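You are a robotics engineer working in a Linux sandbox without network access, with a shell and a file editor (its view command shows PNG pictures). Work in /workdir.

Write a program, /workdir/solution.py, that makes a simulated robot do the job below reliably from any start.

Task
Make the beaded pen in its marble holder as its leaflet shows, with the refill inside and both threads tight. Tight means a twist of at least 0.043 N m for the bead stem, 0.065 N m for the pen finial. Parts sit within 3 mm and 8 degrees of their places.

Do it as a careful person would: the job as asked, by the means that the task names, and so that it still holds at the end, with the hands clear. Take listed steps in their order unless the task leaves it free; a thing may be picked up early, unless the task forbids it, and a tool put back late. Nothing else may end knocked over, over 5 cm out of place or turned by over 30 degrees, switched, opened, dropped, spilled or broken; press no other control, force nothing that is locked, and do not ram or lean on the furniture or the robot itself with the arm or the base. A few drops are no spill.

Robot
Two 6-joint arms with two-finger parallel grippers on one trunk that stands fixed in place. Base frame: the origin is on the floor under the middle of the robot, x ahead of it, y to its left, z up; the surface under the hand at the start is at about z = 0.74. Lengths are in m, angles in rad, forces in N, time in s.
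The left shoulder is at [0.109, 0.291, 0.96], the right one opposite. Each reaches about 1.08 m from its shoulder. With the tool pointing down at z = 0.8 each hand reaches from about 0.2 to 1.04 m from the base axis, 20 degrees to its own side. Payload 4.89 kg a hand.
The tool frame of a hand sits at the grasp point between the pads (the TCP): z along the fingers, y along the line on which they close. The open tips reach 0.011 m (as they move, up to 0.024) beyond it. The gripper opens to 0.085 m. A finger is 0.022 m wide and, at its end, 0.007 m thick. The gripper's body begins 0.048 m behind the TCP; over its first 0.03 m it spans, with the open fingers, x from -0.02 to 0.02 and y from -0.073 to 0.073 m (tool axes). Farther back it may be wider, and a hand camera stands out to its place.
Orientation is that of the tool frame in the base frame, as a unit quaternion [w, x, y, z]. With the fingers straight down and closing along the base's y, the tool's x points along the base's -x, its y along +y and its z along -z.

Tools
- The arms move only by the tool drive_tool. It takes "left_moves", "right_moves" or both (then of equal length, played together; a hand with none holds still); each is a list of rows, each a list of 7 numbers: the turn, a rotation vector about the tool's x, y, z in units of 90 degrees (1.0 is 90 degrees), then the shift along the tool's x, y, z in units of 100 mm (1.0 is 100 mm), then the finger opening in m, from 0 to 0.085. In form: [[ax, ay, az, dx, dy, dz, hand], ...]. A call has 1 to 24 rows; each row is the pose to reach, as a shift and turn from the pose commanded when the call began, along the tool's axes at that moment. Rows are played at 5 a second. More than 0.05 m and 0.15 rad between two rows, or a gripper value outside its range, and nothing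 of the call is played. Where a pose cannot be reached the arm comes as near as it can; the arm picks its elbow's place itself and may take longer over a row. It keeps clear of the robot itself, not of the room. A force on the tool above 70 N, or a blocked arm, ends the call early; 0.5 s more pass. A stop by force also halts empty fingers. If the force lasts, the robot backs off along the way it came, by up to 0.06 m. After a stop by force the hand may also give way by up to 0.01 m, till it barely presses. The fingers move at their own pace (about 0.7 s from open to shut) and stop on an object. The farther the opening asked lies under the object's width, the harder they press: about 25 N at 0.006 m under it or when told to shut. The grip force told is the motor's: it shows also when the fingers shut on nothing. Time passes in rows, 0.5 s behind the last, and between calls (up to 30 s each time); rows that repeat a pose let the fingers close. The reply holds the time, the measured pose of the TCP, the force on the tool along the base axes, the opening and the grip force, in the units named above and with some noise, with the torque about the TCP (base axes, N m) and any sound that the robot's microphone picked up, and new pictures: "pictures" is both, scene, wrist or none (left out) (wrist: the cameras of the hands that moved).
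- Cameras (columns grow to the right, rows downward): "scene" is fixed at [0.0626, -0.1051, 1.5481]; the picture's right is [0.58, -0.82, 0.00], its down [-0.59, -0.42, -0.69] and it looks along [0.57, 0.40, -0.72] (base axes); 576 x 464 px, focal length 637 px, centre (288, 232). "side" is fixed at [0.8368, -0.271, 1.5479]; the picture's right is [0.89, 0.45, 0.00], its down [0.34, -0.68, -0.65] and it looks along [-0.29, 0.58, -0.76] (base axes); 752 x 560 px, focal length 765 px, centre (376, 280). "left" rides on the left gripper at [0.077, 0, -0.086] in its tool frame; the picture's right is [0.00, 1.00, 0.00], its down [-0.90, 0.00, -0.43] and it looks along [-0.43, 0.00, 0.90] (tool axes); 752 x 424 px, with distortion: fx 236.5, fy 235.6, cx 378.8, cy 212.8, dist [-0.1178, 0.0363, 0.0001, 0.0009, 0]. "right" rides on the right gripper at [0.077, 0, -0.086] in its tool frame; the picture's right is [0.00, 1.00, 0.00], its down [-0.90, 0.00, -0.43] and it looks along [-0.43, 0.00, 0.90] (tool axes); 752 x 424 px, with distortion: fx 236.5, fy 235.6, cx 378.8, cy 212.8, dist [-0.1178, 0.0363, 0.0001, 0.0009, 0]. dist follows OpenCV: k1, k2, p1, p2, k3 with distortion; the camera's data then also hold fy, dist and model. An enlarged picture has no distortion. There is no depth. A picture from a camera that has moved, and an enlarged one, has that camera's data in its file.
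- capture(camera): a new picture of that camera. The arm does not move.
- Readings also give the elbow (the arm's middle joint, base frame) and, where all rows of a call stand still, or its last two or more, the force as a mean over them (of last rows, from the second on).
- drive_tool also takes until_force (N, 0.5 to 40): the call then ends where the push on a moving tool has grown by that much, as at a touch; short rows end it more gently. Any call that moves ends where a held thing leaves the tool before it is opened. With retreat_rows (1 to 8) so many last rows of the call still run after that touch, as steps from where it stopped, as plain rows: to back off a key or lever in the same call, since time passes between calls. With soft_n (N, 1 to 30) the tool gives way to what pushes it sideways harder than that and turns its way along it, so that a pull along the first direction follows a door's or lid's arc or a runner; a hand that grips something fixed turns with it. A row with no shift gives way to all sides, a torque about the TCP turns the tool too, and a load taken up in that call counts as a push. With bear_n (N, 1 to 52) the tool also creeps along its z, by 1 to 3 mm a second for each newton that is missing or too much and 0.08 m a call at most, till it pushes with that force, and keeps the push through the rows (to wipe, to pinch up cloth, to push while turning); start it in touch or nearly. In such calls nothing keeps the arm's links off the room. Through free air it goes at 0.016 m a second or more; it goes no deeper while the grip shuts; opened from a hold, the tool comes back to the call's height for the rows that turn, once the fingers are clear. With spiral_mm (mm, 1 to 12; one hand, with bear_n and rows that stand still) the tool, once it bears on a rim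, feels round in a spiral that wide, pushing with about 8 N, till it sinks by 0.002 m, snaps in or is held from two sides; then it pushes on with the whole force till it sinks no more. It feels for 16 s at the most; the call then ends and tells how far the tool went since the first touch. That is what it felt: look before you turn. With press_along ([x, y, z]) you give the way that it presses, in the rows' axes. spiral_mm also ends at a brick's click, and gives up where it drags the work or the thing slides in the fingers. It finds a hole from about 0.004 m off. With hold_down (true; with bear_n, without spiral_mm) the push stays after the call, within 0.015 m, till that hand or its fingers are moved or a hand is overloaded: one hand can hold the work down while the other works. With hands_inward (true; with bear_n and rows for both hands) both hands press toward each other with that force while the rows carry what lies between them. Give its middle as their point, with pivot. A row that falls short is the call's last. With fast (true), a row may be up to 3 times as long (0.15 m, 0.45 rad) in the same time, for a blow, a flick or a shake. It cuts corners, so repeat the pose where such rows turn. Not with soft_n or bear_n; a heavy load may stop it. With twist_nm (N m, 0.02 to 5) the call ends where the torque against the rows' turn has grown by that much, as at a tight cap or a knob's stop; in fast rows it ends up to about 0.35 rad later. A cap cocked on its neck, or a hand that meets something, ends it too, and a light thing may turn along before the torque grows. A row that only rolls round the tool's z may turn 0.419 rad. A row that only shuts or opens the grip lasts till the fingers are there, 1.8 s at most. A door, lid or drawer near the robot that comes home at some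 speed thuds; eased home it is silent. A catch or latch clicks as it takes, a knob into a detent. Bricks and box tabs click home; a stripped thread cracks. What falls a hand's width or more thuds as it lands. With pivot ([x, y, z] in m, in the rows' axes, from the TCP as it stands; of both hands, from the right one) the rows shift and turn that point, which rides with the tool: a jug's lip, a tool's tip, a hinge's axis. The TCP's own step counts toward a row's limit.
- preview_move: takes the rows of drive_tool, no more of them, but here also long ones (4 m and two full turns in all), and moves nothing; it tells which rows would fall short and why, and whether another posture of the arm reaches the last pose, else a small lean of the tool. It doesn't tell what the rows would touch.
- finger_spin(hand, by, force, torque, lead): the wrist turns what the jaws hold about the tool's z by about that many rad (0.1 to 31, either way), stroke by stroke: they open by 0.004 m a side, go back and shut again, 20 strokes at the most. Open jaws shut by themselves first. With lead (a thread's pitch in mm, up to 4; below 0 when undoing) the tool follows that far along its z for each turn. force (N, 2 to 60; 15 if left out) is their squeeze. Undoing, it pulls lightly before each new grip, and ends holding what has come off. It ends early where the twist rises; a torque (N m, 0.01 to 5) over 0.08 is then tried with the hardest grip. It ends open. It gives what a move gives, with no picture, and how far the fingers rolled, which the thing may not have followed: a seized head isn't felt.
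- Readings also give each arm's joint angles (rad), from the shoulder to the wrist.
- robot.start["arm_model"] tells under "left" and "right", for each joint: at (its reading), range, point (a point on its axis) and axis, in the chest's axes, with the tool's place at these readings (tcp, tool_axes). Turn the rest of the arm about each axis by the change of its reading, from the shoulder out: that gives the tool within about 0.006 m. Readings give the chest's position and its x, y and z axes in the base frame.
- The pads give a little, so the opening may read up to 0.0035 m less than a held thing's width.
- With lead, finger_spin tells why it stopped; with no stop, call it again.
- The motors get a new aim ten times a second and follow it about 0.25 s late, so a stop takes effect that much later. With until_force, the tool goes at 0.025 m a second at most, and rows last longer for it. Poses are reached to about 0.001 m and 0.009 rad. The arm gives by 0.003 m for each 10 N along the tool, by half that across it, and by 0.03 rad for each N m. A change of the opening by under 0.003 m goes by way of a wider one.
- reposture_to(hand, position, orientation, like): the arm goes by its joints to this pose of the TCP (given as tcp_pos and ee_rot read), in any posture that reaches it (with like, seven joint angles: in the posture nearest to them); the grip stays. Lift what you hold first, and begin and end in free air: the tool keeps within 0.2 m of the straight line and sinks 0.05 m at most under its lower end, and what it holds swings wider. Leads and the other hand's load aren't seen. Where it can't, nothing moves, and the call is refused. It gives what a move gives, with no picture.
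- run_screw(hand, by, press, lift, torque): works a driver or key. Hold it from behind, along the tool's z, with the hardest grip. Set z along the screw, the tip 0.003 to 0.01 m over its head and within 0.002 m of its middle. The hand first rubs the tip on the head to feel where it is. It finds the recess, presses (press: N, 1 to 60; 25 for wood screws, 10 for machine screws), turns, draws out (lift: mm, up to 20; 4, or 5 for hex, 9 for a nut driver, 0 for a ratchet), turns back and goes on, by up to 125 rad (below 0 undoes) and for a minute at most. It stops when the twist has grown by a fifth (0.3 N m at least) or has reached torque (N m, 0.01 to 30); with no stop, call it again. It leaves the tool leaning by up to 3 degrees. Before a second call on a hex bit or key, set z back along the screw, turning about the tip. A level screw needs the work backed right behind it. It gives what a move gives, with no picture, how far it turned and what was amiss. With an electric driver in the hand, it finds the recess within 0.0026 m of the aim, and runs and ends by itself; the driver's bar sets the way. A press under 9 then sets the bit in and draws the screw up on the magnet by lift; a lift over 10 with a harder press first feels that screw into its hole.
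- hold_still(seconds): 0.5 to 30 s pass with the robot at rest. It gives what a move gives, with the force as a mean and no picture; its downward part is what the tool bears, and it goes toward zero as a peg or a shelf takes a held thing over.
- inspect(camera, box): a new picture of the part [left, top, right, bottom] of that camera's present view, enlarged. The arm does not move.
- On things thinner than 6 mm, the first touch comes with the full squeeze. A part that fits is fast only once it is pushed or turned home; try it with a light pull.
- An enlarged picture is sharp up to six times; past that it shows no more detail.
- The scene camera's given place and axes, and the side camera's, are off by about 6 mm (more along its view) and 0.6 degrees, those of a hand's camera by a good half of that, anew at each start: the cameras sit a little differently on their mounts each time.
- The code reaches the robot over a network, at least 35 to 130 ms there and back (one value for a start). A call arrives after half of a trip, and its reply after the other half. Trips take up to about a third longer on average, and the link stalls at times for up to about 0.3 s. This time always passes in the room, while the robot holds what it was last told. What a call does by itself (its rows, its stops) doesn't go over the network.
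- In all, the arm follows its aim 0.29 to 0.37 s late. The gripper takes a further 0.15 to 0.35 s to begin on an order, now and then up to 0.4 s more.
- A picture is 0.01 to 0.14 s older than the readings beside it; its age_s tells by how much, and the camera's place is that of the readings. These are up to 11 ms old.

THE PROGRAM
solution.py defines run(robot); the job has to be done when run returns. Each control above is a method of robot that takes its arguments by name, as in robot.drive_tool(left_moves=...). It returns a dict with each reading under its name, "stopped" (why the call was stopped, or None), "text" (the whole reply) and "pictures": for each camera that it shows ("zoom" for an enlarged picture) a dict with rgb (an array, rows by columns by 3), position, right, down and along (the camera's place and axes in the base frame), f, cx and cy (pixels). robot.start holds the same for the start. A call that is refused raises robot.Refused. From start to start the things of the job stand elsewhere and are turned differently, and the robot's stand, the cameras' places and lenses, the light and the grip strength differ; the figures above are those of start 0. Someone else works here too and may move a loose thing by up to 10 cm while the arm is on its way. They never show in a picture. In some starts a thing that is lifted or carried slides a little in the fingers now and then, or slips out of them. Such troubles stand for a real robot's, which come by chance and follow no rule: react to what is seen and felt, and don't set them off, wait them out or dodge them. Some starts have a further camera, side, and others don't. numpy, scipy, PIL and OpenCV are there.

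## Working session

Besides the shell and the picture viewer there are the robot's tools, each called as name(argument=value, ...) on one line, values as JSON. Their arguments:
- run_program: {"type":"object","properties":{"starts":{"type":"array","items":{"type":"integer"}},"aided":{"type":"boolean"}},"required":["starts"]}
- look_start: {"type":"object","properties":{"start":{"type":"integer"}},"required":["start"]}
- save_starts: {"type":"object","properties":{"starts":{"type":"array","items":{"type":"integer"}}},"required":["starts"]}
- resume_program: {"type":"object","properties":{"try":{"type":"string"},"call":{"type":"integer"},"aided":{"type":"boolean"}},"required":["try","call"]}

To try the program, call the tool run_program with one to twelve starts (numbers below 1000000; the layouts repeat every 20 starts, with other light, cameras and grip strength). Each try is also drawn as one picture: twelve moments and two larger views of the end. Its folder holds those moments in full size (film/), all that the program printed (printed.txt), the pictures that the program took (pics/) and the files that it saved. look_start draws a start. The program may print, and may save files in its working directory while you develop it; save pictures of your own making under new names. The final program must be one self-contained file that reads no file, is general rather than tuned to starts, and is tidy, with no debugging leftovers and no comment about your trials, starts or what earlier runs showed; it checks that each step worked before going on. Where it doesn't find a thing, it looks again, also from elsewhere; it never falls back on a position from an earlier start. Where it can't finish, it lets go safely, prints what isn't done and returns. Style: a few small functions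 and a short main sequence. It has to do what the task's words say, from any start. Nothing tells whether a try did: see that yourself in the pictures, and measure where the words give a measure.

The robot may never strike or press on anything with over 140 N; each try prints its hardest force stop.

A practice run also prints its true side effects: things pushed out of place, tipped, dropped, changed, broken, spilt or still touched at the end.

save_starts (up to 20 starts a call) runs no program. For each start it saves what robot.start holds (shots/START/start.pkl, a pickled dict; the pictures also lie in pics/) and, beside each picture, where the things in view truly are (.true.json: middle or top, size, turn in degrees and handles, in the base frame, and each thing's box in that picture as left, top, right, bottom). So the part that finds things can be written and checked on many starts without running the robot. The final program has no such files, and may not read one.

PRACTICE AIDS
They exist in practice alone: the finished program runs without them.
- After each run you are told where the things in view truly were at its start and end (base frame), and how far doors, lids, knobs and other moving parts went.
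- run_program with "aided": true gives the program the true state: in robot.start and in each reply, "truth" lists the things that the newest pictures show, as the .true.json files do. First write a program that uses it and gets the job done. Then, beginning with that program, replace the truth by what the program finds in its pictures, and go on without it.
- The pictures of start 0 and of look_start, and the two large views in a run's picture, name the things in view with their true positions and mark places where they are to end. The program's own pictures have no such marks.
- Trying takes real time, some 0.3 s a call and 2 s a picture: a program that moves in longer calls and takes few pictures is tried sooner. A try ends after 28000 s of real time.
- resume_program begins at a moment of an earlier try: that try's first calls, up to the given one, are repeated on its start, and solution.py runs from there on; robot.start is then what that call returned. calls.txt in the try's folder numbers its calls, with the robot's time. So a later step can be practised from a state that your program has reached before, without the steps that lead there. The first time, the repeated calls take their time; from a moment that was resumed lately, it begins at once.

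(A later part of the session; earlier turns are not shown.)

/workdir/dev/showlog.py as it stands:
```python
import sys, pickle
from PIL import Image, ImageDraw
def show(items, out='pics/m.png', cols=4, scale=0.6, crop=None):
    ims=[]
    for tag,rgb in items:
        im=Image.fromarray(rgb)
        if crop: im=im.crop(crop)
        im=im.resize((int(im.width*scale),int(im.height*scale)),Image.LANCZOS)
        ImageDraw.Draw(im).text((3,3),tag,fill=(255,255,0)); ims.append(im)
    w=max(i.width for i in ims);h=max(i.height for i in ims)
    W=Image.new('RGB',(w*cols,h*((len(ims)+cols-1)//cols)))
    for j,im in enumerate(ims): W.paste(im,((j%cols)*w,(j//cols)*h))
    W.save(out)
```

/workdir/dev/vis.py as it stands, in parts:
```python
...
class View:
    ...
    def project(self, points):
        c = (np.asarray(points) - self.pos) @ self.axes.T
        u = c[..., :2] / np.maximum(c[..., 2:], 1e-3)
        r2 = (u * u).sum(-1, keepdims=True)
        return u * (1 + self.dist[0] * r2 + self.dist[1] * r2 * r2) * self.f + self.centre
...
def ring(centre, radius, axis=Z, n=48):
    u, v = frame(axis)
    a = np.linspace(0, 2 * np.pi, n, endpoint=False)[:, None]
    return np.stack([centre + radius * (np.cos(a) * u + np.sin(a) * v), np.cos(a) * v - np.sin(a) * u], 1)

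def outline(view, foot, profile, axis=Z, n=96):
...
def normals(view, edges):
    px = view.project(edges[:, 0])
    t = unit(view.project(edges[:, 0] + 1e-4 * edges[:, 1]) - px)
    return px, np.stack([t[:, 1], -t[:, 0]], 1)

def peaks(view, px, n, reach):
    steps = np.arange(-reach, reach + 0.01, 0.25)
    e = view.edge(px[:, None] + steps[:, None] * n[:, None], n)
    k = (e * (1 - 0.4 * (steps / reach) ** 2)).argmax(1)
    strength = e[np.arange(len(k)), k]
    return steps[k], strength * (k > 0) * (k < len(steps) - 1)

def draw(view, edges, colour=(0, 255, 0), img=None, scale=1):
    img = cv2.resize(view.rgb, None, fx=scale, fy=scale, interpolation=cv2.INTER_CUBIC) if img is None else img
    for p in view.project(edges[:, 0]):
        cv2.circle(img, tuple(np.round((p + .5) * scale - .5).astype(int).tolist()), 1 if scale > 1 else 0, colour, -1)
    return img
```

View /workdir/pics/m1.png

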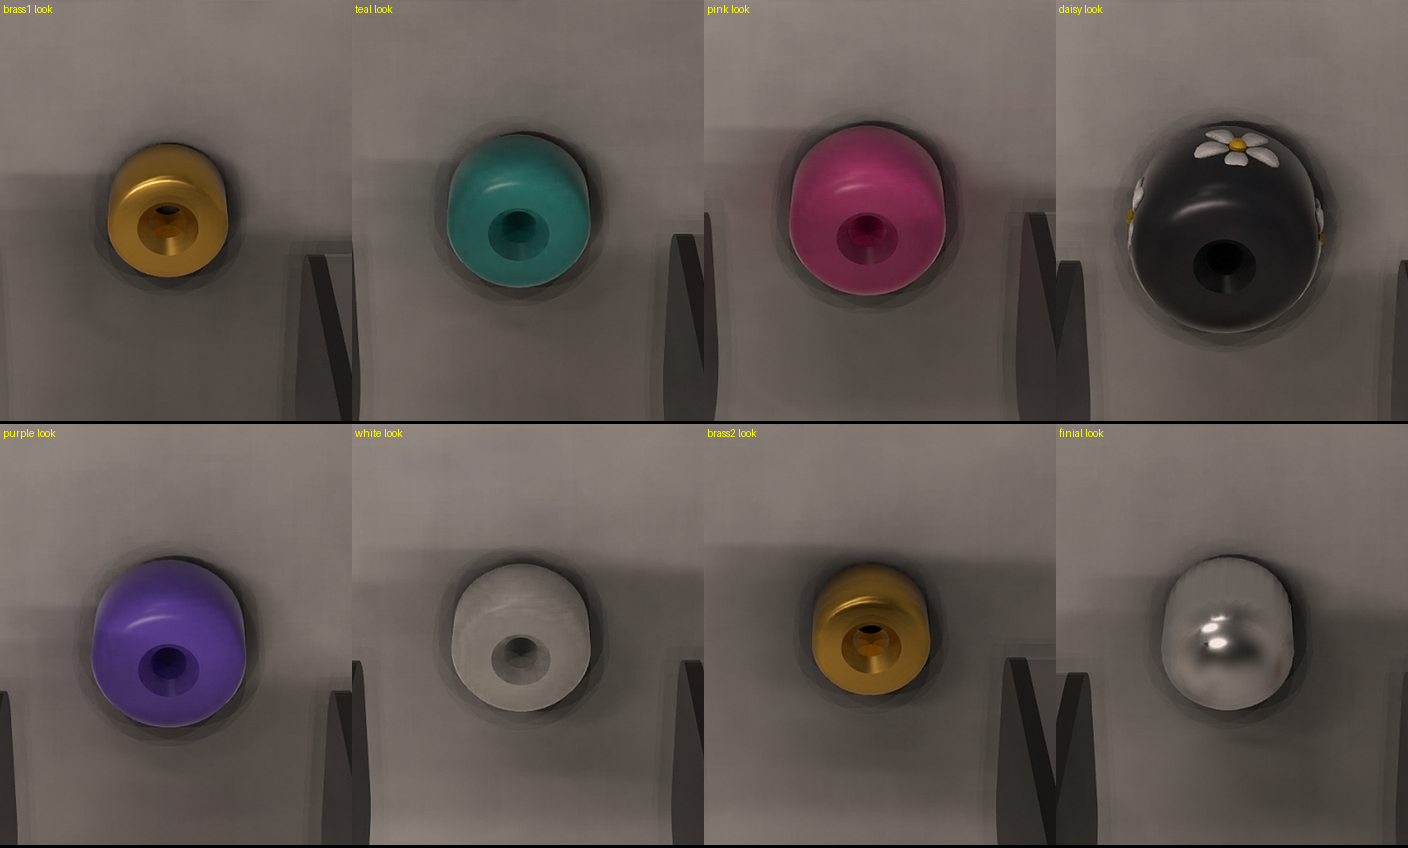

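View /workdir/pics/m2.png

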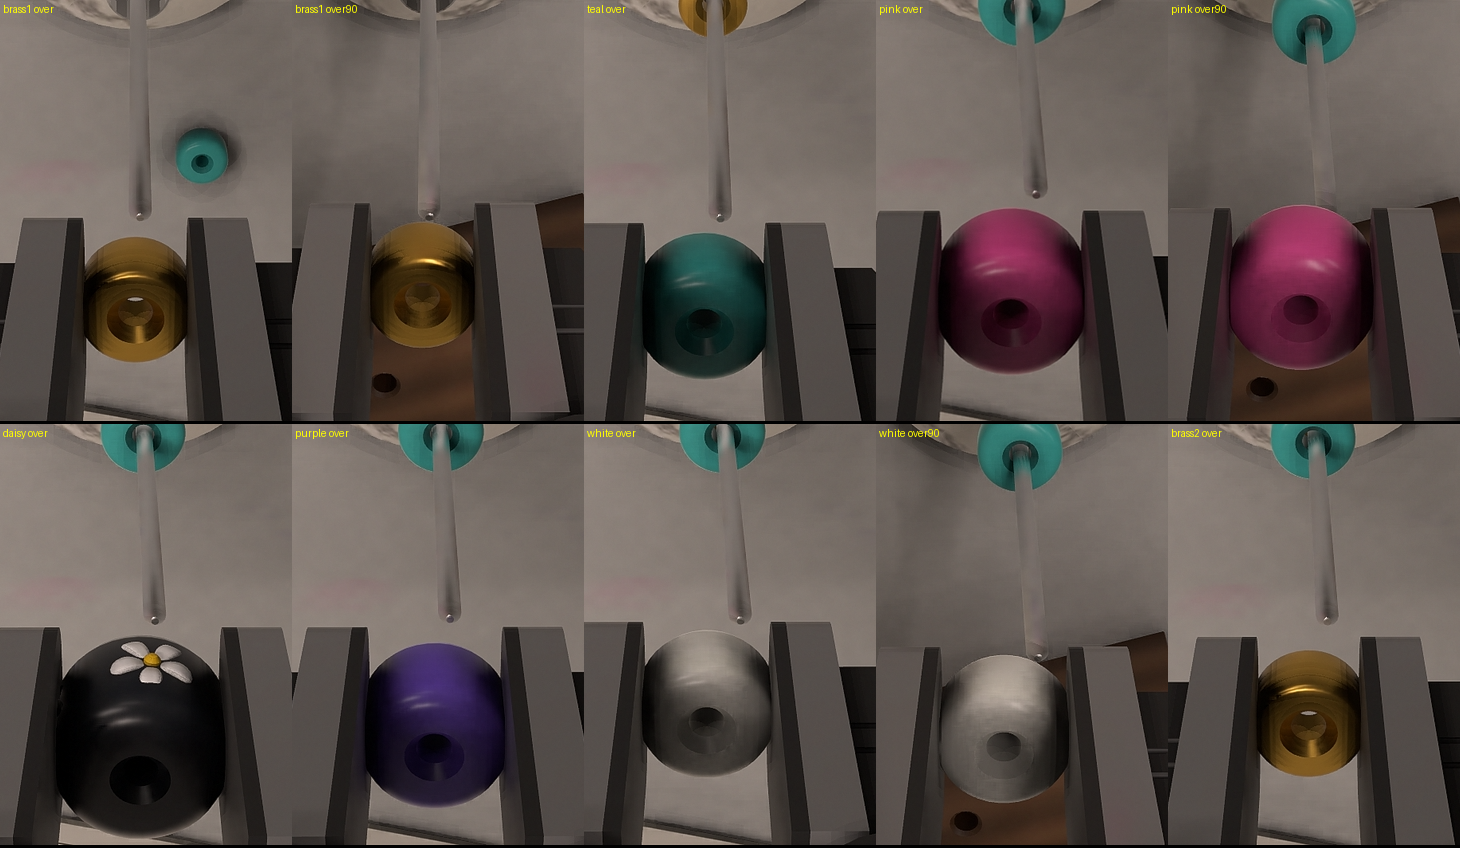

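```bash
cd /workdir && head -30 runs/009_start0/printed.txt | cut -c1-220; echo; cut -c1-260 runs/004_start0/printed.txt | head -60; python3 - <<'E'
import pickle,numpy as np
np.set_printoptions(precision=4,suppress=True)
from scipy.spatial.transform import Rotation as Rot
for k in range(0,20,2):
    s=pickle.load(open(f'shots/{k}/start.pkl','rb'))
    for side in ('left',):
        p=s['pictures'][side]; w,x,y,z=s[side+'_ee_rot']; R=Rot.from_quat([x,y,z,w]).as_matrix()
        print(k,side,s[side+'_tcp_pos'],R.T@(np.array(p['position'])-s[side+'_tcp_pos']),R.T@p['along'],p['f'],p['cx'],p['cy'],p['dist'][:2], s['right_tcp_pos'])
print(s.keys())
E
```

```text
cmd [0. 0. 0.] err [ 0.1  0.3 -0.2] t 198.4
cmd [0. 0. 0.] err [ 0.1  0.3 -0.2] t 199.3
cmd [0. 0. 0.] err [ 0.1  0.3 -0.2] t 200.2
cmd [1. 0. 0.] err [-0.2  1.1  0. ] t 201.1
cmd [2. 0. 0.] err [0.7 1.3 0. ] t 202.1
cmd [1. 0. 0.] err [ 0.3  1.6 -0.1] t 203.0
cmd [0. 0. 0.] err [ 0.6  0.9 -0.1] t 203.9
cmd [0.  0.5 0. ] err [ 0.6  0.4 -0.1] t 204.8
cmd [0. 1. 0.] err [ 0.7  1.5 -0.2] t 205.7
cmd [0. 0. 0.] err [0.2 1.  0.1] t 206.6
cmd [ 0.  0. 10.] err [-0.2  0.5  0.5] t 207.5
cmd [0. 0. 0.] err [ 0.6  1.6 -0.3] t 208.5
brass1 grip t 214.0 pos [0.6219 0.1047 0.7665] F [-0.5  0.  -0.3] T [ 0.01 -0.01  0.03] w 0.0126 g 24.6 stop None | []
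over t 217.2 pos [0.636  0.2295 0.9579] F [-0.3 -0.6  0.2] T [ 0.01 -0.01 -0.06] w 0.0126 g 24.9 stop None | []
down t 227.7 pos [0.6343 0.2294 0.8754] F [0.8 0.  0.2] T [ 0.04  0.02 -0.01] w 0.0126 g 25.0 stop None | []
   truth brass spacer bead [0.635, 0.229, 0.84] yaw 93.0 tilt 0 [0.836, 0.844]
   truth brass spacer bead [0.456, 0.16, 0.744] yaw 58.0 tilt 0 [0.74, 0.748]
   truth bead stem [0.635, 0.23, 0.869] yaw -49.0 tilt 0 [0.817, 0.92]
   truth marble pen holder [0.635, 0.23, 0.761] yaw -90.0 tilt 0 [0.74, 0.782]
teal grip t 236.2 pos [0.7215 0.2474 0.7661] F [ 0.  -0.4  0. ] T [-0.04 -0.02 -0.01] w 0.0145 g 24.6 stop None | []
over t 239.2 pos [0.6371 0.2276 0.9572] F [-0.3 -0.3  0.7] T [-0.04 -0.05  0.  ] w 0.0145 g 24.6 stop None | []
down t 243.6 pos [0.6333 0.2315 0.8749] F [ 0.7 -0.2 -0.1] T [ 0.   -0.03  0.01] w 0.0145 g 25.0 stop None | []
   truth teal clay bead [0.633, 0.231, 0.849] yaw 132.0 tilt 2 [0.844, 0.854]
   truth bead stem [0.633, 0.232, 0.869] yaw -50.0 tilt 2 [0.817, 0.92]
   truth marble pen holder [0.635, 0.23, 0.761] yaw -90.0 tilt 0 [0.74, 0.782]
pink grip t 252.4 pos [0.5997 0.034  0.7664] F [ 1.  -0.7  0.3] T [-0.01  0.    0.01] w 0.0168 g 24.6 stop None | []
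over t 255.9 pos [0.6365 0.2296 0.9557] F [ 0.5  0.5 -0.1] T [0.02 0.03 0.01] w 0.0168 g 24.9 stop None | []
down t 263.8 pos [0.6355 0.2305 0.9466] F [-0.2 -0.9  1.1] T [-0.01  0.    0.  ] w 0.0168 g 24.8 stop stopped in row 5 (left hand): the force on the tool changed by as much as was asked; the commanded pose now lies on th
   truth pink clay bead [0.744, -0.001, 0.748] yaw -122.0 tilt 90 [0.74, 0.756]
   truth bead stem [0.633, 0.231, 0.869] yaw -50.0 tilt 1 [0.817, 0.92]

at pen barrel t 6.0 pos [0.6919 0.3942 0.8262] F [-0.5  0.1  0.2] T [-0.01  0.02 -0.01] w 0.0305 g 0.1 stop None | []
grip t 7.3 pos [0.6914 0.3939 0.8253] F [-0.3 -0.3  0.5] T [-0.02  0.02 -0.01] w 0.012 g 24.9 stop None | []
lift t 9.2 pos [0.6906 0.3947 0.8753] F [-0.1 -1.  -0.2] T [-0.03  0.01  0.  ] w 0.012 g 24.8 stop None | []
over t 16.0 pos [0.6344 0.2307 0.8685] F [0.  0.2 0. ] T [0.01 0.   0.03] w 0.012 g 24.5 stop None | []
down t 18.0 pos [0.6343 0.2303 0.858 ] F [-0.6  0.9 -1. ] T [ 0.01 -0.02 -0.01] w 0.012 g 24.7 stop None | []
down t 19.9 pos [0.6344 0.2303 0.8479] F [0.4 0.  0.2] T [-0.02  0.04 -0.05] w 0.012 g 25.3 stop None | []
down t 21.8 pos [0.634  0.2299 0.8388] F [ 3.4 -2.3  1.8] T [-0.1  -0.18 -0.02] w 0.012 g 25.1 stop None | []
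down t 23.7 pos [0.6344 0.2297 0.8278] F [ 0.8  0.3 -0.9] T [ 0.02 -0.03  0.  ] w 0.012 g 24.9 stop None | []
down t 25.1 pos [0.6345 0.2296 0.8271] F [-0.5 -0.7  0.6] T [-0.01 -0.05  0.02] w 0.012 g 24.7 stop stopped in row 4 (left hand): the force on the tool changed by as much as was asked; the commanded pose now lies on the row's line, as far along as the tool got
   truth pen barrel [0.635, 0.23, 0.785] yaw -74.0 tilt 0 [0.746, 0.824]
   truth marble pen holder [0.635, 0.23, 0.761] yaw -90.0 tilt 0 [0.74, 0.782]
push t 28.1 pos [0.6352 0.2303 0.8241] F [-0.1  0.4 14. ] T [0.01 0.03 0.01] w 0.012 g 25.2 stop None | []
   truth pen barrel [0.635, 0.23, 0.785] yaw -76.0 tilt 1 [0.746, 0.824]
   truth marble pen holder [0.635, 0.23, 0.761] yaw -90.0 tilt 0 [0.74, 0.782]
open t 30.1 pos [0.6351 0.2303 0.8241] F [-0.6  0.2 -0.4] T [ 0.   -0.01  0.01] w 0.0301 g 0.0 stop None | []
   truth pen barrel [0.635, 0.23, 0.785] yaw -76.0 tilt 0 [0.746, 0.824]
   truth marble pen holder [0.635, 0.23, 0.761] yaw -90.0 tilt 0 [0.74, 0.782]
at ink refill t 38.0 pos [0.6487 0.3814 0.813 ] F [-0.2  0.2  0.5] T [ 0.02  0.01 -0.02] w 0.0301 g 0.1 stop None | []
grip t 39.6 pos [0.6486 0.3814 0.813 ] F [-0.1 -1.   0.1] T [-0.01  0.03  0.01] w 0.0058 g 24.1 stop None | []
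lift t 41.5 pos [0.6481 0.3818 0.8616] F [-0.8 -0.5 -0.1] T [ 0.02  0.   -0.02] w 0.0058 g 24.0 stop None | []
over t 48.0 pos [0.6353 0.2304 0.8909] F [-0.2 -0.2  0.7] T [-0.01  0.    0.  ] w 0.0058 g 23.4 stop None | []
down t 51.0 pos [0.6346 0.2292 0.849 ] F [-0.3 -0.3 -0.2] T [ 0.01  0.02 -0.04] w 0.0058 g 24.1 stop None | []
   truth pen barrel [0.635, 0.229, 0.785] yaw -77.0 tilt 2 [0.746, 0.824]
   truth ink refill [0.634, 0.228, 0.814] yaw -74.0 tilt 0 [0.786, 0.841]
open t 52.4 pos [0.6346 0.2292 0.849 ] F [ 0.1 -0.3  0.5] T [-0.03  0.    0.03] w 0.0302 g 0.2 stop None | []
   truth pen barrel [0.635, 0.23, 0.785] yaw -77.0 tilt 1 [0.746, 0.824]
   truth ink refill [0.635, 0.229, 0.786] yaw -74.0 tilt 1 [0.759, 0.814]
at bead stem t 60.2 pos [0.6049 0.3697 0.8595] F [-0.6 -0.2 -0.2] T [-0.02  0.01  0.01] w 0.0302 g 0.0 stop None | []
grip t 61.8 pos [0.6049 0.3697 0.8594] F [0.5 0.  0.3] T [ 0.03  0.   -0.02] w 0.0027 g 19.4 stop None | []
lift t 63.7 pos [0.6064 0.3695 0.9102] F [-0.2 -0.7 -0.6] T [0.   0.02 0.  ] w 0.0027 g 19.6 stop None | []
over t 69.8 pos [0.635  0.2307 0.9219] F [ 0.5 -0.6 -0.3] T [0.02 0.01 0.  ] w 0.0027 g 19.2 stop None | []
down t 73.1 pos [0.6356 0.2303 0.9124] F [1.7 0.2 1.1] T [-0.04 -0.07  0.01] w 0.0027 g 19.4 stop stopped in row 13 (left hand): the force on the tool changed by as much as was asked; the commanded pose now lies on the row's line, as far along as the tool got 
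   truth pen barrel [0.635, 0.23, 0.785] yaw -77.0 tilt 0 [0.746, 0.824]
   truth bead stem [0.634, 0.23, 0.872] yaw -74.0 tilt 0 [0.82, 0.923]
0 left [0.6331, 0.494, 1.0036] [ 0.0764  0.0001 -0.0864] [-0.4299 -0.0008  0.9029] 236.5 378.8 212.8 [-0.1178  0.0363] [0.5522, -0.0964, 1.0007]
2 left [0.6042, 0.5231, 1.0625] [ 0.0765  0.     -0.0864] [-0.4297  0.0018  0.903 ] 236.5 378.8 212.8 [-0.1178  0.0363] [0.6588, -0.1126, 0.9885]
4 left [0.5333, 0.3388, 0.9941] [ 0.0771  0.0002 -0.0864] [-0.4297 -0.0002  0.903 ] 236.5 378.8 212.8 [-0.1178  0.0363] [0.5581, -0.0507, 0.9934]
6 left [0.5504, 0.517, 1.0821] [ 0.0769  0.0004 -0.0864] [-0.4296  0.0002  0.9031] 236.5 378.8 212.8 [-0.1178  0.0363] [0.5599, -0.0282, 1.0149]
8 left [0.6028, 0.4297, 0.9962] [ 0.0772  0.0001 -0.0862] [-0.4307  0.      0.9025] 236.5 378.8 212.8 [-0.1178  0.0363] [0.5571, -0.0603, 1.0182]
10 left [0.4057, 0.5038, 1.0744] [ 0.0764  0.0001 -0.0864] [-0.4307 -0.0012  0.9025] 236.5 378.8 212.8 [-0.1178  0.0363] [0.5605, 0.0012, 1.0486]
12 left [0.5274, 0.4326, 1.049] [ 0.0767  0.0003 -0.0862] [-0.4311  0.0014  0.9023] 236.5 378.8 212.8 [-0.1178  0.0363] [0.5605, -0.0004, 1.0004]
14 left [0.417, 0.4883, 1.0033] [ 0.0761  0.0003 -0.0863] [-0.4298 -0.0003  0.9029] 236.5 378.8 212.8 [-0.1178  0.0363] [0.4737, 0.024, 1.0926]
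16 left [0.576, 0.4059, 1.0401] [ 0.0771  0.0001 -0.086 ] [-0.4304 -0.0024  0.9027] 236.5 378.8 212.8 [-0.1178  0.0363] [0.5556, -0.0754, 1.0411]
18 left [0.531, 0.4955, 1.0614] [ 0.0765  0.0003 -0.086 ] [-0.4308  0.0007  0.9025] 236.5 378.8 212.8 [-0.1178  0.0363] [0.5603, -0.0002, 1.059]
dict_keys(['stopped', 'text', 'time', 'left_tcp_pos', 'left_ee_rot', 'left_force', 'left_ft_torque', 'left_gripper_width', 'left_grasp_force', 'left_joint angles', 'left_elbow', 'right_tcp_pos', 'right_ee_rot', 'right_force', 'right_ft_torque', 'right_gripper_width', 'right_grasp_force', 'right_joint angles', 'right_elbow', 'chest position', 'chest axes', 'pictures', 'arm_model'])
```

```bash
cd /workdir && cat > /tmp/a.py <<'E'
import sys,pickle; sys.path.insert(0,'dev')
from showlog import show
L=pickle.load(open('runs/004_start0/log.pkl','rb'))
print([l['tag'] for l in L])
show([(l['tag'],l['pic']['rgb']) for l in L],out='pics/m1.png',cols=5,scale=1.0,crop=(230,0,522,424))
L=pickle.load(open('runs/003_start0/log.pkl','rb'))
print([(i,l['tag'],l['pos'].round(3).tolist()) for i,l in enumerate(L)])
E
python3 /tmp/a.py
```

```text
['pen barrel open', 'pen barrel held', 'barrel over', 'barrel in', 'ink refill open', 'ink refill held', 'refill over', 'refill in', 'bead stem open', 'bead stem held', 'stem over', 'stem on']
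[(0, 'survey', [0.58, 0.25, 1.001]), (1, 'z2', [0.58, 0.25, 1.001]), (2, 'survey', [0.58, 0.251, 1.0]), (3, 'z2', [0.58, 0.251, 1.0]), (4, 'survey', [0.58, 0.25, 1.0]), (5, 'z2', [0.58, 0.25, 1.0]), (6, 'holder', [0.635, 0.231, 0.823]), (7, 'holder', [0.635, 0.231, 0.823]), (8, 'holder', [0.635, 0.23, 0.822]), (9, 'holder', [0.635, 0.23, 0.822]), (10, 'holder', [0.635, 0.23, 0.823]), (11, 'holder', [0.635, 0.23, 0.823]), (12, 'pen barrel', [0.693, 0.396, 0.853]), (13, 'pen barrel', [0.693, 0.396, 0.853]), (14, 'pen barrel', [0.693, 0.396, 0.853]), (15, 'ink refill', [0.648, 0.382, 0.834]), (16, 'ink refill', [0.648, 0.382, 0.834]), (17, 'ink refill', [0.648, 0.382, 0.834]), (18, 'bead stem', [0.606, 0.368, 0.9]), (19, 'bead stem', [0.606, 0.368, 0.9]), (20, 'bead stem', [0.606, 0.368, 0.9]), (21, 'pen finial', [0.541, 0.265, 0.787]), (22, 'pen finial', [0.541, 0.265, 0.787]), (23, 'white clay bead', [0.479, 0.246, 0.785]), (24, 'white clay bead', [0.479, 0.246, 0.785]), (25, 'brass spacer bead', [0.457, 0.16, 0.784]), (26, 'brass spacer bead', [0.457, 0.16, 0.784]), (27, 'shut', [0.456, 0.162, 0.894]), (28, 'shut', [0.456, 0.162, 0.894])]
```

View /workdir/pics/m1.png

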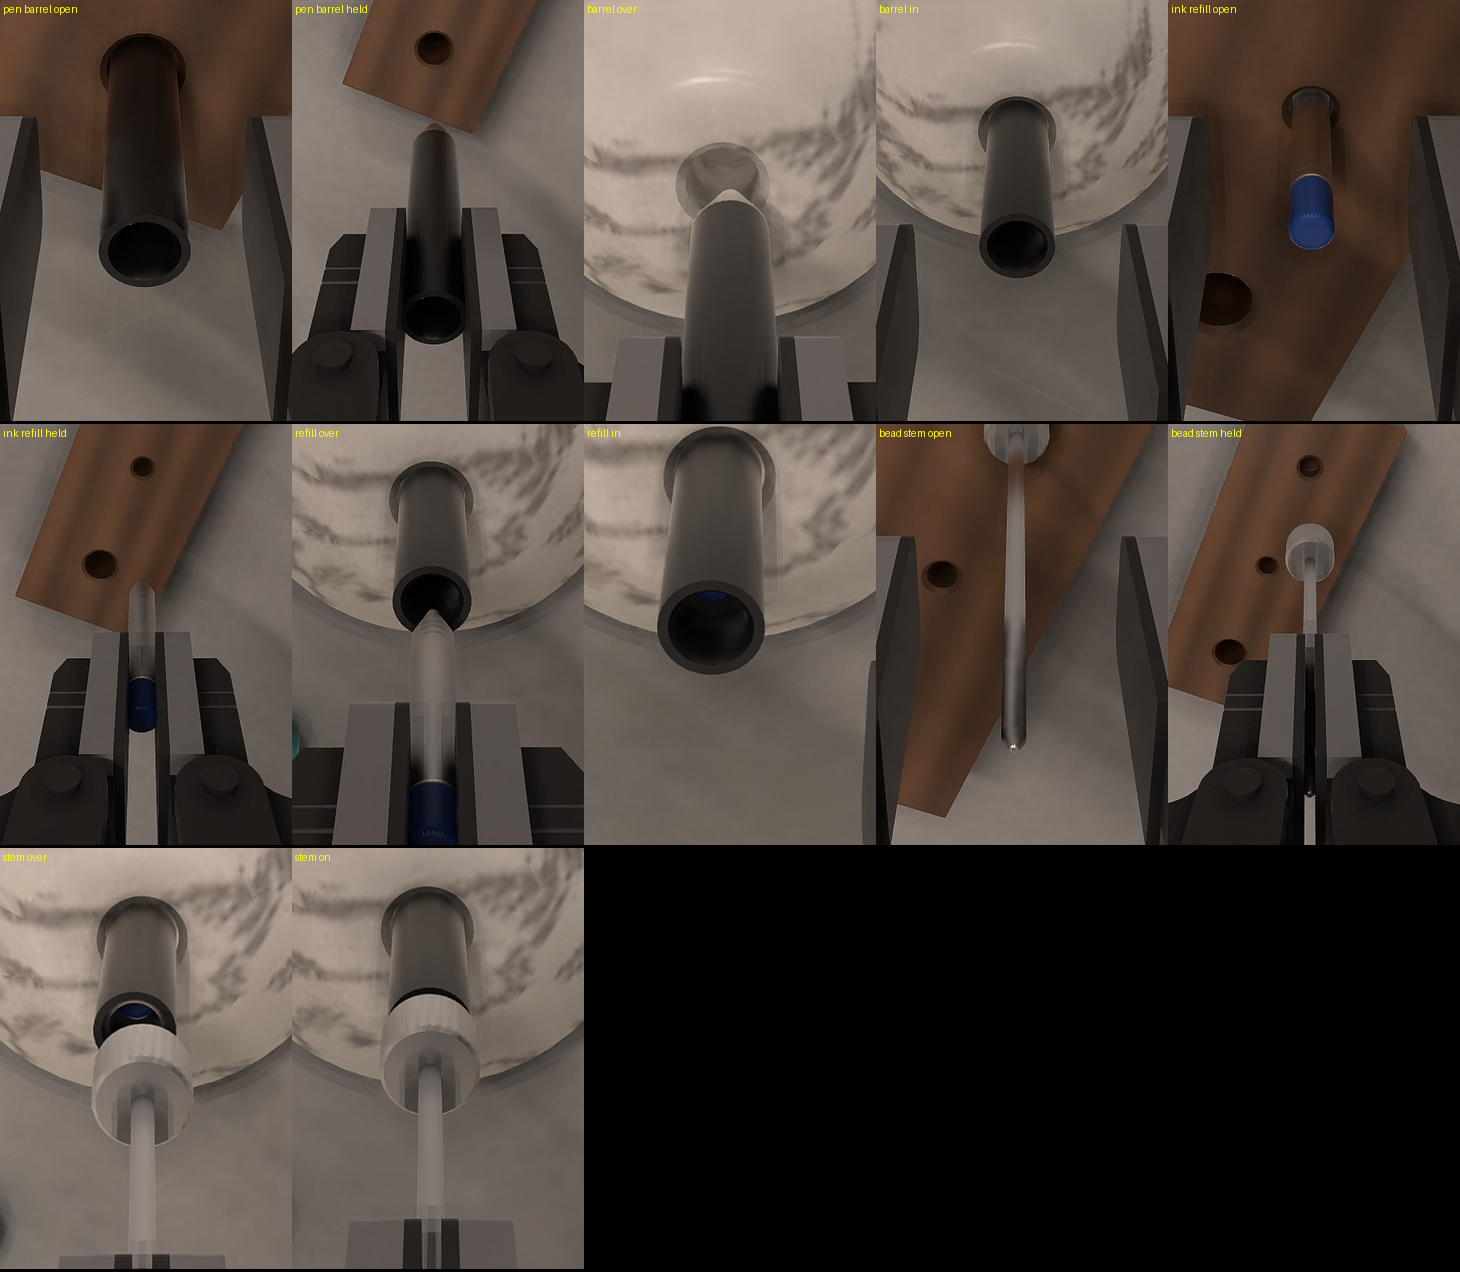

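```bash
cd /workdir && cat > /tmp/a.py <<'E'
import sys,pickle; sys.path.insert(0,'dev')
from vis import *; from showlog import show
np.set_printoptions(precision=2,suppress=True,linewidth=150)
def gn(view,fn,x0,reaches=(12,6,3,2),prior=None):
    x=np.array(x0,float)
    for reach in reaches:
        e=fn(x); px,n=normals(view,e); off,st=peaks(view,px,n,reach); tgt=px+off[:,None]*n
        w=st/(st+0.01)
        def res(x):
            p,_=normals(view,fn(x))
            return ((p-tgt)*n).sum(1)*w
        r=least_squares(res,x,loss='cauchy',f_scale=reach/5,x_scale=1e-3,diff_step=None); x=r.x
    return x,np.median(np.abs(r.fun))
def rounded(R,H,c,cb=None):
    a=np.linspace(0,np.pi/2,7); cb=c if cb is None else cb
    return [(R-cb+cb*np.sin(t),cb-cb*np.cos(t)) for t in a]+[(R-c+c*np.cos(t),H-c+c*np.sin(t)) for t in a]
L=pickle.load(open('runs/009_start0/log.pkl','rb'))
T = {'brass1': (0.622, 0.105, .008,.006), 'teal': (0.721, 0.248, .01,.007), 'pink': (0.599, 0.034, .012,.008), 'daisy': (0.718, 0.092, .016,.009), 'purple': (0.668, 0.126, .012,.008), 'white': (0.479, 0.246, .01,.007), 'brass2': (0.456, 0.16, .008,.006), 'finial': (0.541, 0.265, .014,.0065)}
out=[]
for l in L:
    if 'look' not in l['tag']: continue
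    n=l['tag'].split()[0]; x,y,H,R=T[n]; v=View(l['pic'])
    if n=='finial':
        f=lambda p:outline(v,np.r_[p[:2],.74],rounded(p[2],H,p[3],0.0005))
        p,e=gn(v,f,[x,y,R,.004])
    else:
        f=lambda p:np.r_[outline(v,np.r_[p[:2],.74],rounded(p[2],H,p[3])),ring(np.r_[p[:2],.74+H],p[4])]
        p,e=gn(v,f,[x,y,R,.002,.003])
    print(n,(p-np.r_[x,y,np.zeros(len(p)-2)])*1000,e)
    out.append((n,draw(v,f(p))))
show(out,out='pics/m1.png',cols=4,scale=1.0,crop=(226,70,526,370))
E
python3 /tmp/a.py
```

```text
brass1 [ 0.84 -1.21 -1.33 -7.49  3.22] 0.33442707108955483
teal [ 0.66 -0.87  7.69  2.36  3.23] 0.23465231135743286
pink [ 0.28 -1.33  8.41  3.    3.22] 0.23446487219411943
daisy [ 0.96 -0.83  9.78  4.28  3.22] 0.21157222468589737
purple [ 1.02 -0.78  8.39  2.9   3.23] 0.2792529035618713
white [ 0.82 -1.1   7.71  2.53  3.21] 0.2268173507801783
brass2 [ 0.61 -1.1   6.37  0.48  3.24] 0.31569384043624366
finial [ 0.78 -0.48  7.09  6.78] 0.32722781351197017
```

View /workdir/pics/m1.png

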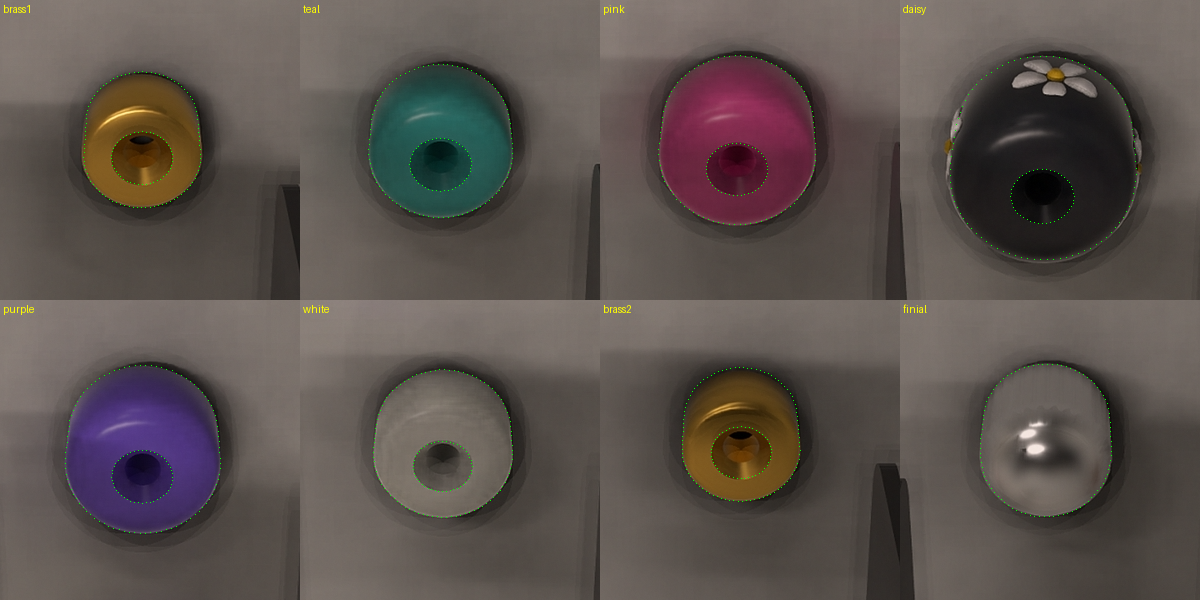

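```bash
cd /workdir && cat > /tmp/a.py <<'E'
import sys,pickle; sys.path.insert(0,'dev')
from vis import *; from showlog import show
np.set_printoptions(precision=2,suppress=True,linewidth=150)
def gn(view,fn,x0,reaches=(12,6,3,2),prior=None):
    x=np.array(x0,float); x0=x.copy()
    for reach in reaches:
        e=fn(x); px,n=normals(view,e); off,st=peaks(view,px,n,reach); tgt=px+off[:,None]*n
        w=st/(st+0.01)
        def res(x):
            p,_=normals(view,fn(x))
            return np.r_[((p-tgt)*n).sum(1)*w,(x-x0)*300]
        r=least_squares(res,x,loss='cauchy',f_scale=reach/5,x_scale=1e-3); x=r.x
    return x,np.median(np.abs(r.fun))
L={l['tag']:l for l in pickle.load(open('runs/004_start0/log.pkl','rb'))}
out=[]
def go(tag,f,p0,reaches=(12,6,3,2)):
    v=View(L[tag]['pic']); g=lambda p:f(v,p)
    p,e=gn(v,g,p0,reaches); print(tag,p*1000,e); out.append((tag,draw(v,g(p))))
go('pen barrel open',lambda v,p:np.r_[outline(v,np.r_[p[:2],.774],[(p[2],0),(p[2],.048)]),ring(np.r_[p[:2],.822],p[2]),ring(np.r_[p[:2],.822],p[3])],[.692,.393,.006,.0048])
go('barrel in',lambda v,p:np.r_[outline(v,np.r_[p[:2],.781],[(p[2],0),(p[2],.043)]),ring(np.r_[p[:2],.824],p[2]),ring(np.r_[p[:2],.824],p[3])],[.6355,.229,.006,.0048])
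l=L['pen barrel held']; z=l['pos'][2]-.8253+.744
go('pen barrel held',lambda v,p:np.r_[outline(v,np.r_[p[:2],z],[(p[2],0),(.006,p[3]),(.006,.078)]),ring(np.r_[p[:2],z+.078],.006),ring(np.r_[p[:2],z+.078],.0048)],[*l['pos'][:2]+[.0005,-.001],.001,.014])
l=L['barrel over']; z=l['pos'][2]-.8253+.744
go('barrel over',lambda v,p:np.r_[outline(v,np.r_[p[:2],z],[(p[2],0),(.006,p[3]),(.006,.05)],n=150)],[*l['pos'][:2]+[.0005,-.001],.001,.014])
go('ink refill open',lambda v,p:np.r_[outline(v,np.r_[p[:2],.805],[(p[2],-p[3]),(p[2],-.001),(p[2]-.001,0)]),outline(v,np.r_[p[:2],.774],[(p[2],0),(p[2],.03)])],[.649,.381,.003,.01])
l=L['refill over']; z=l['pos'][2]-.813+.75
go('refill over',lambda v,p:np.r_[outline(v,np.r_[p[:2],z],[(p[2],0),(.003,p[3]),(.003,.054)],n=150)],[*l['pos'][:2]+[.0005,-.001],.0005,.008])
go('bead stem open',lambda v,p:np.r_[outline(v,np.r_[p[:2],.786],[(p[2],0),(p[2],.084-p[3]),(.0004,.084)],n=200),ring(np.r_[p[:2],.786],.0065)],[.606,.368,.0014,.002])
l=L['stem over']; z=l['pos'][2]-.8594+.767
go('stem over',lambda v,p:np.r_[outline(v,np.r_[p[:2],z+.007],[(p[2],0),(p[2],p[3])]),ring(np.r_[p[:2],z+.007+p[3]],p[2]),outline(v,np.r_[p[:2],z+.019],[(p[4],0),(p[4],.05)])],[*l['pos'][:2]+[.0005,-.001],.0065,.012,.0014])
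l=L['bead stem held']; z=l['pos'][2]-.8594+.767
go('bead stem held',lambda v,p:np.r_[outline(v,np.r_[p[:2],z+.007],[(p[2],0),(p[2],p[3])]),ring(np.r_[p[:2],z+.007+p[3]],p[2]),outline(v,np.r_[p[:2],z+.019],[(p[4],0),(p[4],.05)])],[*l['pos'][:2]+[.0005,-.001],.0065,.012,.0014])
show(out,out='pics/m1.png',cols=5,scale=1.0,crop=(230,0,522,424))
E
python3 /tmp/a.py
```

```text
pen barrel open [691.99 393.25   5.83   4.66] 0.24771979517542128
barrel in [636.01 228.96   5.85   4.68] 0.21697703651339761
pen barrel held [691.76 393.73  -0.    13.84] 0.5326909086309073
barrel over [634.89 229.2    0.82  17.68] 0.5276293009874784
ink refill open [649.47 380.61   3.03   9.19] 0.23226557597239
refill over [638.95 231.44   3.     8.  ] 0.33839978483280897
bead stem open [605.3  367.9    1.5    4.87] 0.42591525219425086
stem over [635.66 229.56   6.43  12.     1.39] 0.09917702785681679
bead stem held [605.57 368.41   6.4   11.99   1.42] 0.9625008204111104
```

View /workdir/pics/m1.png

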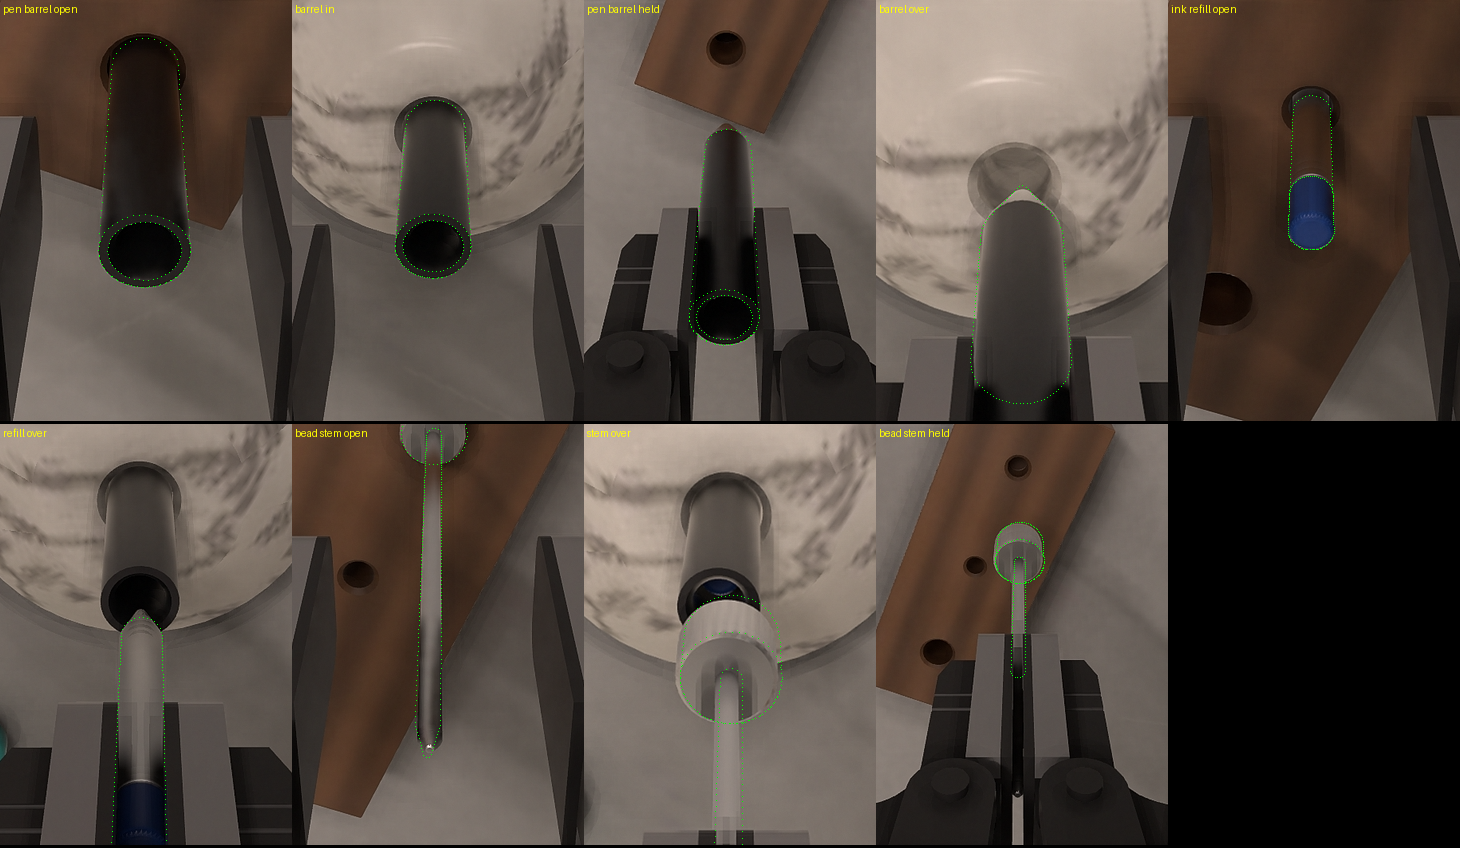

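```bash
mkdir -p /workdir/src && cd /workdir && cat > /tmp/s.py <<'E'
import sys,pickle; sys.path.insert(0,'dev')
from vis import *; from showlog import show
from scipy import ndimage as ndi
np.set_printoptions(precision=2,suppress=True,linewidth=150)
def ortho(v,c,z,half=420):
    k=np.arange(-half,half+1)*1e-3
    P=np.stack(np.broadcast_arrays(c[0]+k[:,None],c[1]+k[None,:],z),-1)
    px=v.project(P).astype(np.float32)
    img=cv2.remap(v.rgb,px[...,0],px[...,1],cv2.INTER_CUBIC)
    h,w=v.rgb.shape[:2]
    ok=(px>1).all(-1)&(px<[w-2,h-2]).all(-1)
    return img,ok,P
def ringmap(gx,gy,r,n=32):
    s=0
    for a in np.linspace(0,2*np.pi,n,endpoint=False):
        c,si=np.cos(a),np.sin(a)
        e=np.maximum(np.linalg.norm(gx*c+gy*si,axis=-1)-np.linalg.norm(gx*si-gy*c,axis=-1),0)
        e=e/(e+0.02)
        s=s+cv2.warpAffine(e.astype(np.float32),np.float32([[1,0,-r*c],[0,1,-r*si]]),e.shape[::-1])
    return s/n
out=[]
for s in (101,102,103,107,110,114,116,119):
    L=pickle.load(open(f'runs/010_start{s}/log.pkl','rb'))
    v=View(L[1]['pic']); T=L[0]['truth']
    img,ok,P=ortho(v,[.62,.25],.747,340)
    g=cv2.GaussianBlur(np.log(img.astype(np.float32)+15),(0,0),1.0)
    gx,gy=cv2.Sobel(g,-1,1,0)/8,cv2.Sobel(g,-1,0,1)/8
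    mag=np.sqrt((gx**2+gy**2).sum(-1))
    smooth=(mag<0.022)&ok
    smooth=cv2.morphologyEx(smooth.astype(np.uint8),cv2.MORPH_OPEN,np.ones((5,5),np.uint8))
    lab,n=ndi.label(smooth); H=[t for t in T if 'holder' in t['name']][0]['centre']
    near=np.linalg.norm(P[...,:2]-H[:2],axis=-1)<0.1
    table=lab==np.bincount(lab[near&(lab>0)]).argmax()
    print(s,np.percentile(mag[table],[50,90,99]),np.median(img[table],0))
    vis=img.copy(); vis[table]=vis[table]*[.6,1,.6]
    out.append((str(s),vis[60:640]))
show(out,cols=4,scale=0.6)
E
python3 /tmp/s.py
```

```text
Traceback (most recent call last):
  File "/tmp/s.py", line 31, in <module>
    lab,n=ndi.label(smooth); H=[t for t in T if 'holder' in t['name']][0]['centre']
                               ~~~~~~~~~~~~~~~~~~~~~~~~~~~~~~~~~~~~~~~^^^
IndexError: list index out of range
```

View /workdir/pics/m.png

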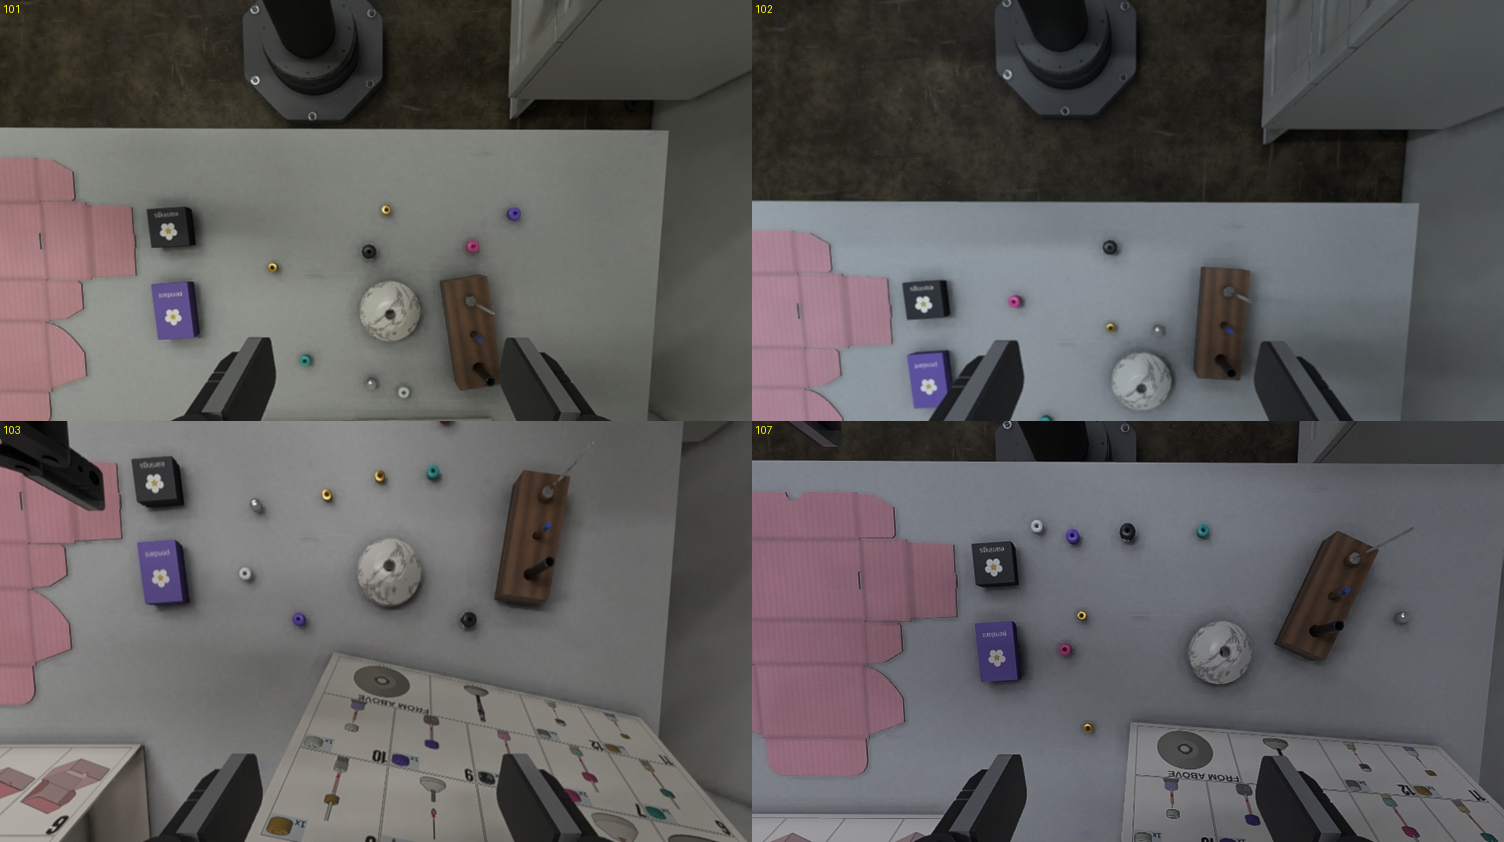

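```bash
cd /workdir && cat > dev/layouts.py <<'E'
import json,glob,pickle,numpy as np
def layout(k):
    out=[]
    items=[]
    for f in glob.glob(f'/workdir/shots/{k%20}/pics/*.true.json'):
        d=json.load(open(f)); items+= d if isinstance(d,list) else d.get('things',d.get('truth'))
    for f in glob.glob(f'/workdir/runs/010_start1{k%20:02d}/log.pkl'):
        items+=pickle.load(open(f,'rb'))[0]['truth']
    for t in items:
        if 'centre' not in t: continue
        if not any(o['name']==t['name'] and np.linalg.norm(np.subtract(o['centre'],t['centre']))<.01 for o in out): out.append(t)
    return out
if __name__=='__main__':
    for k in range(20):
        L=layout(k); print(k,len(L),[t['centre'] for t in L if 'holder' in t['name']],sum(('bead' in t['name'] and 'stem' not in t['name']) or 'finial' in t['name'] for t in L),[t['centre'] for t in L if 'block' in t['name']])
E
python3 dev/layouts.py; sed -i "s/T=L\[0\]\['truth'\]/T=layout(s)/; s/^from scipy import ndimage as ndi/from scipy import ndimage as ndi; from layouts import layout/" /tmp/s.py; python3 /tmp/s.py
```

```text
0 16 [] 8 [[0.648, 0.382, 0.757]]
1 16 [] 8 []
2 17 [] 8 [[0.754, 0.334, 0.757]]
3 18 [[0.535, 0.23, 0.761]] 8 [[0.499, 0.406, 0.757]]
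4 16 [[0.635, 0.23, 0.761]] 8 [[0.613, 0.407, 0.757]]
5 16 [] 8 []
6 16 [] 8 []
7 17 [[0.635, 0.33, 0.761]] 8 [[0.567, 0.459, 0.757]]
8 16 [] 8 [[0.501, 0.368, 0.757]]
9 16 [] 8 []
10 17 [[0.535, 0.23, 0.761]] 8 [[0.447, 0.346, 0.757]]
11 16 [] 8 [[0.607, 0.381, 0.757]]
12 16 [] 8 [[0.638, 0.404, 0.757]]
13 16 [] 8 []
14 18 [] 8 [[0.613, 0.451, 0.757]]
15 16 [] 8 [[0.628, 0.363, 0.757]]
16 17 [[0.735, 0.23, 0.761]] 8 [[0.629, 0.381, 0.757]]
17 16 [] 8 [[0.537, 0.496, 0.757]]
18 16 [] 8 [[0.637, 0.329, 0.757]]
19 17 [] 8 [[0.632, 0.378, 0.757]]Traceback (most recent call last):
  File "/tmp/s.py", line 31, in <module>
    lab,n=ndi.label(smooth); H=[t for t in T if 'holder' in t['name']][0]['centre']
                               ~~~~~~~~~~~~~~~~~~~~~~~~~~~~~~~~~~~~~~~^^^
IndexError: list index out of range
```

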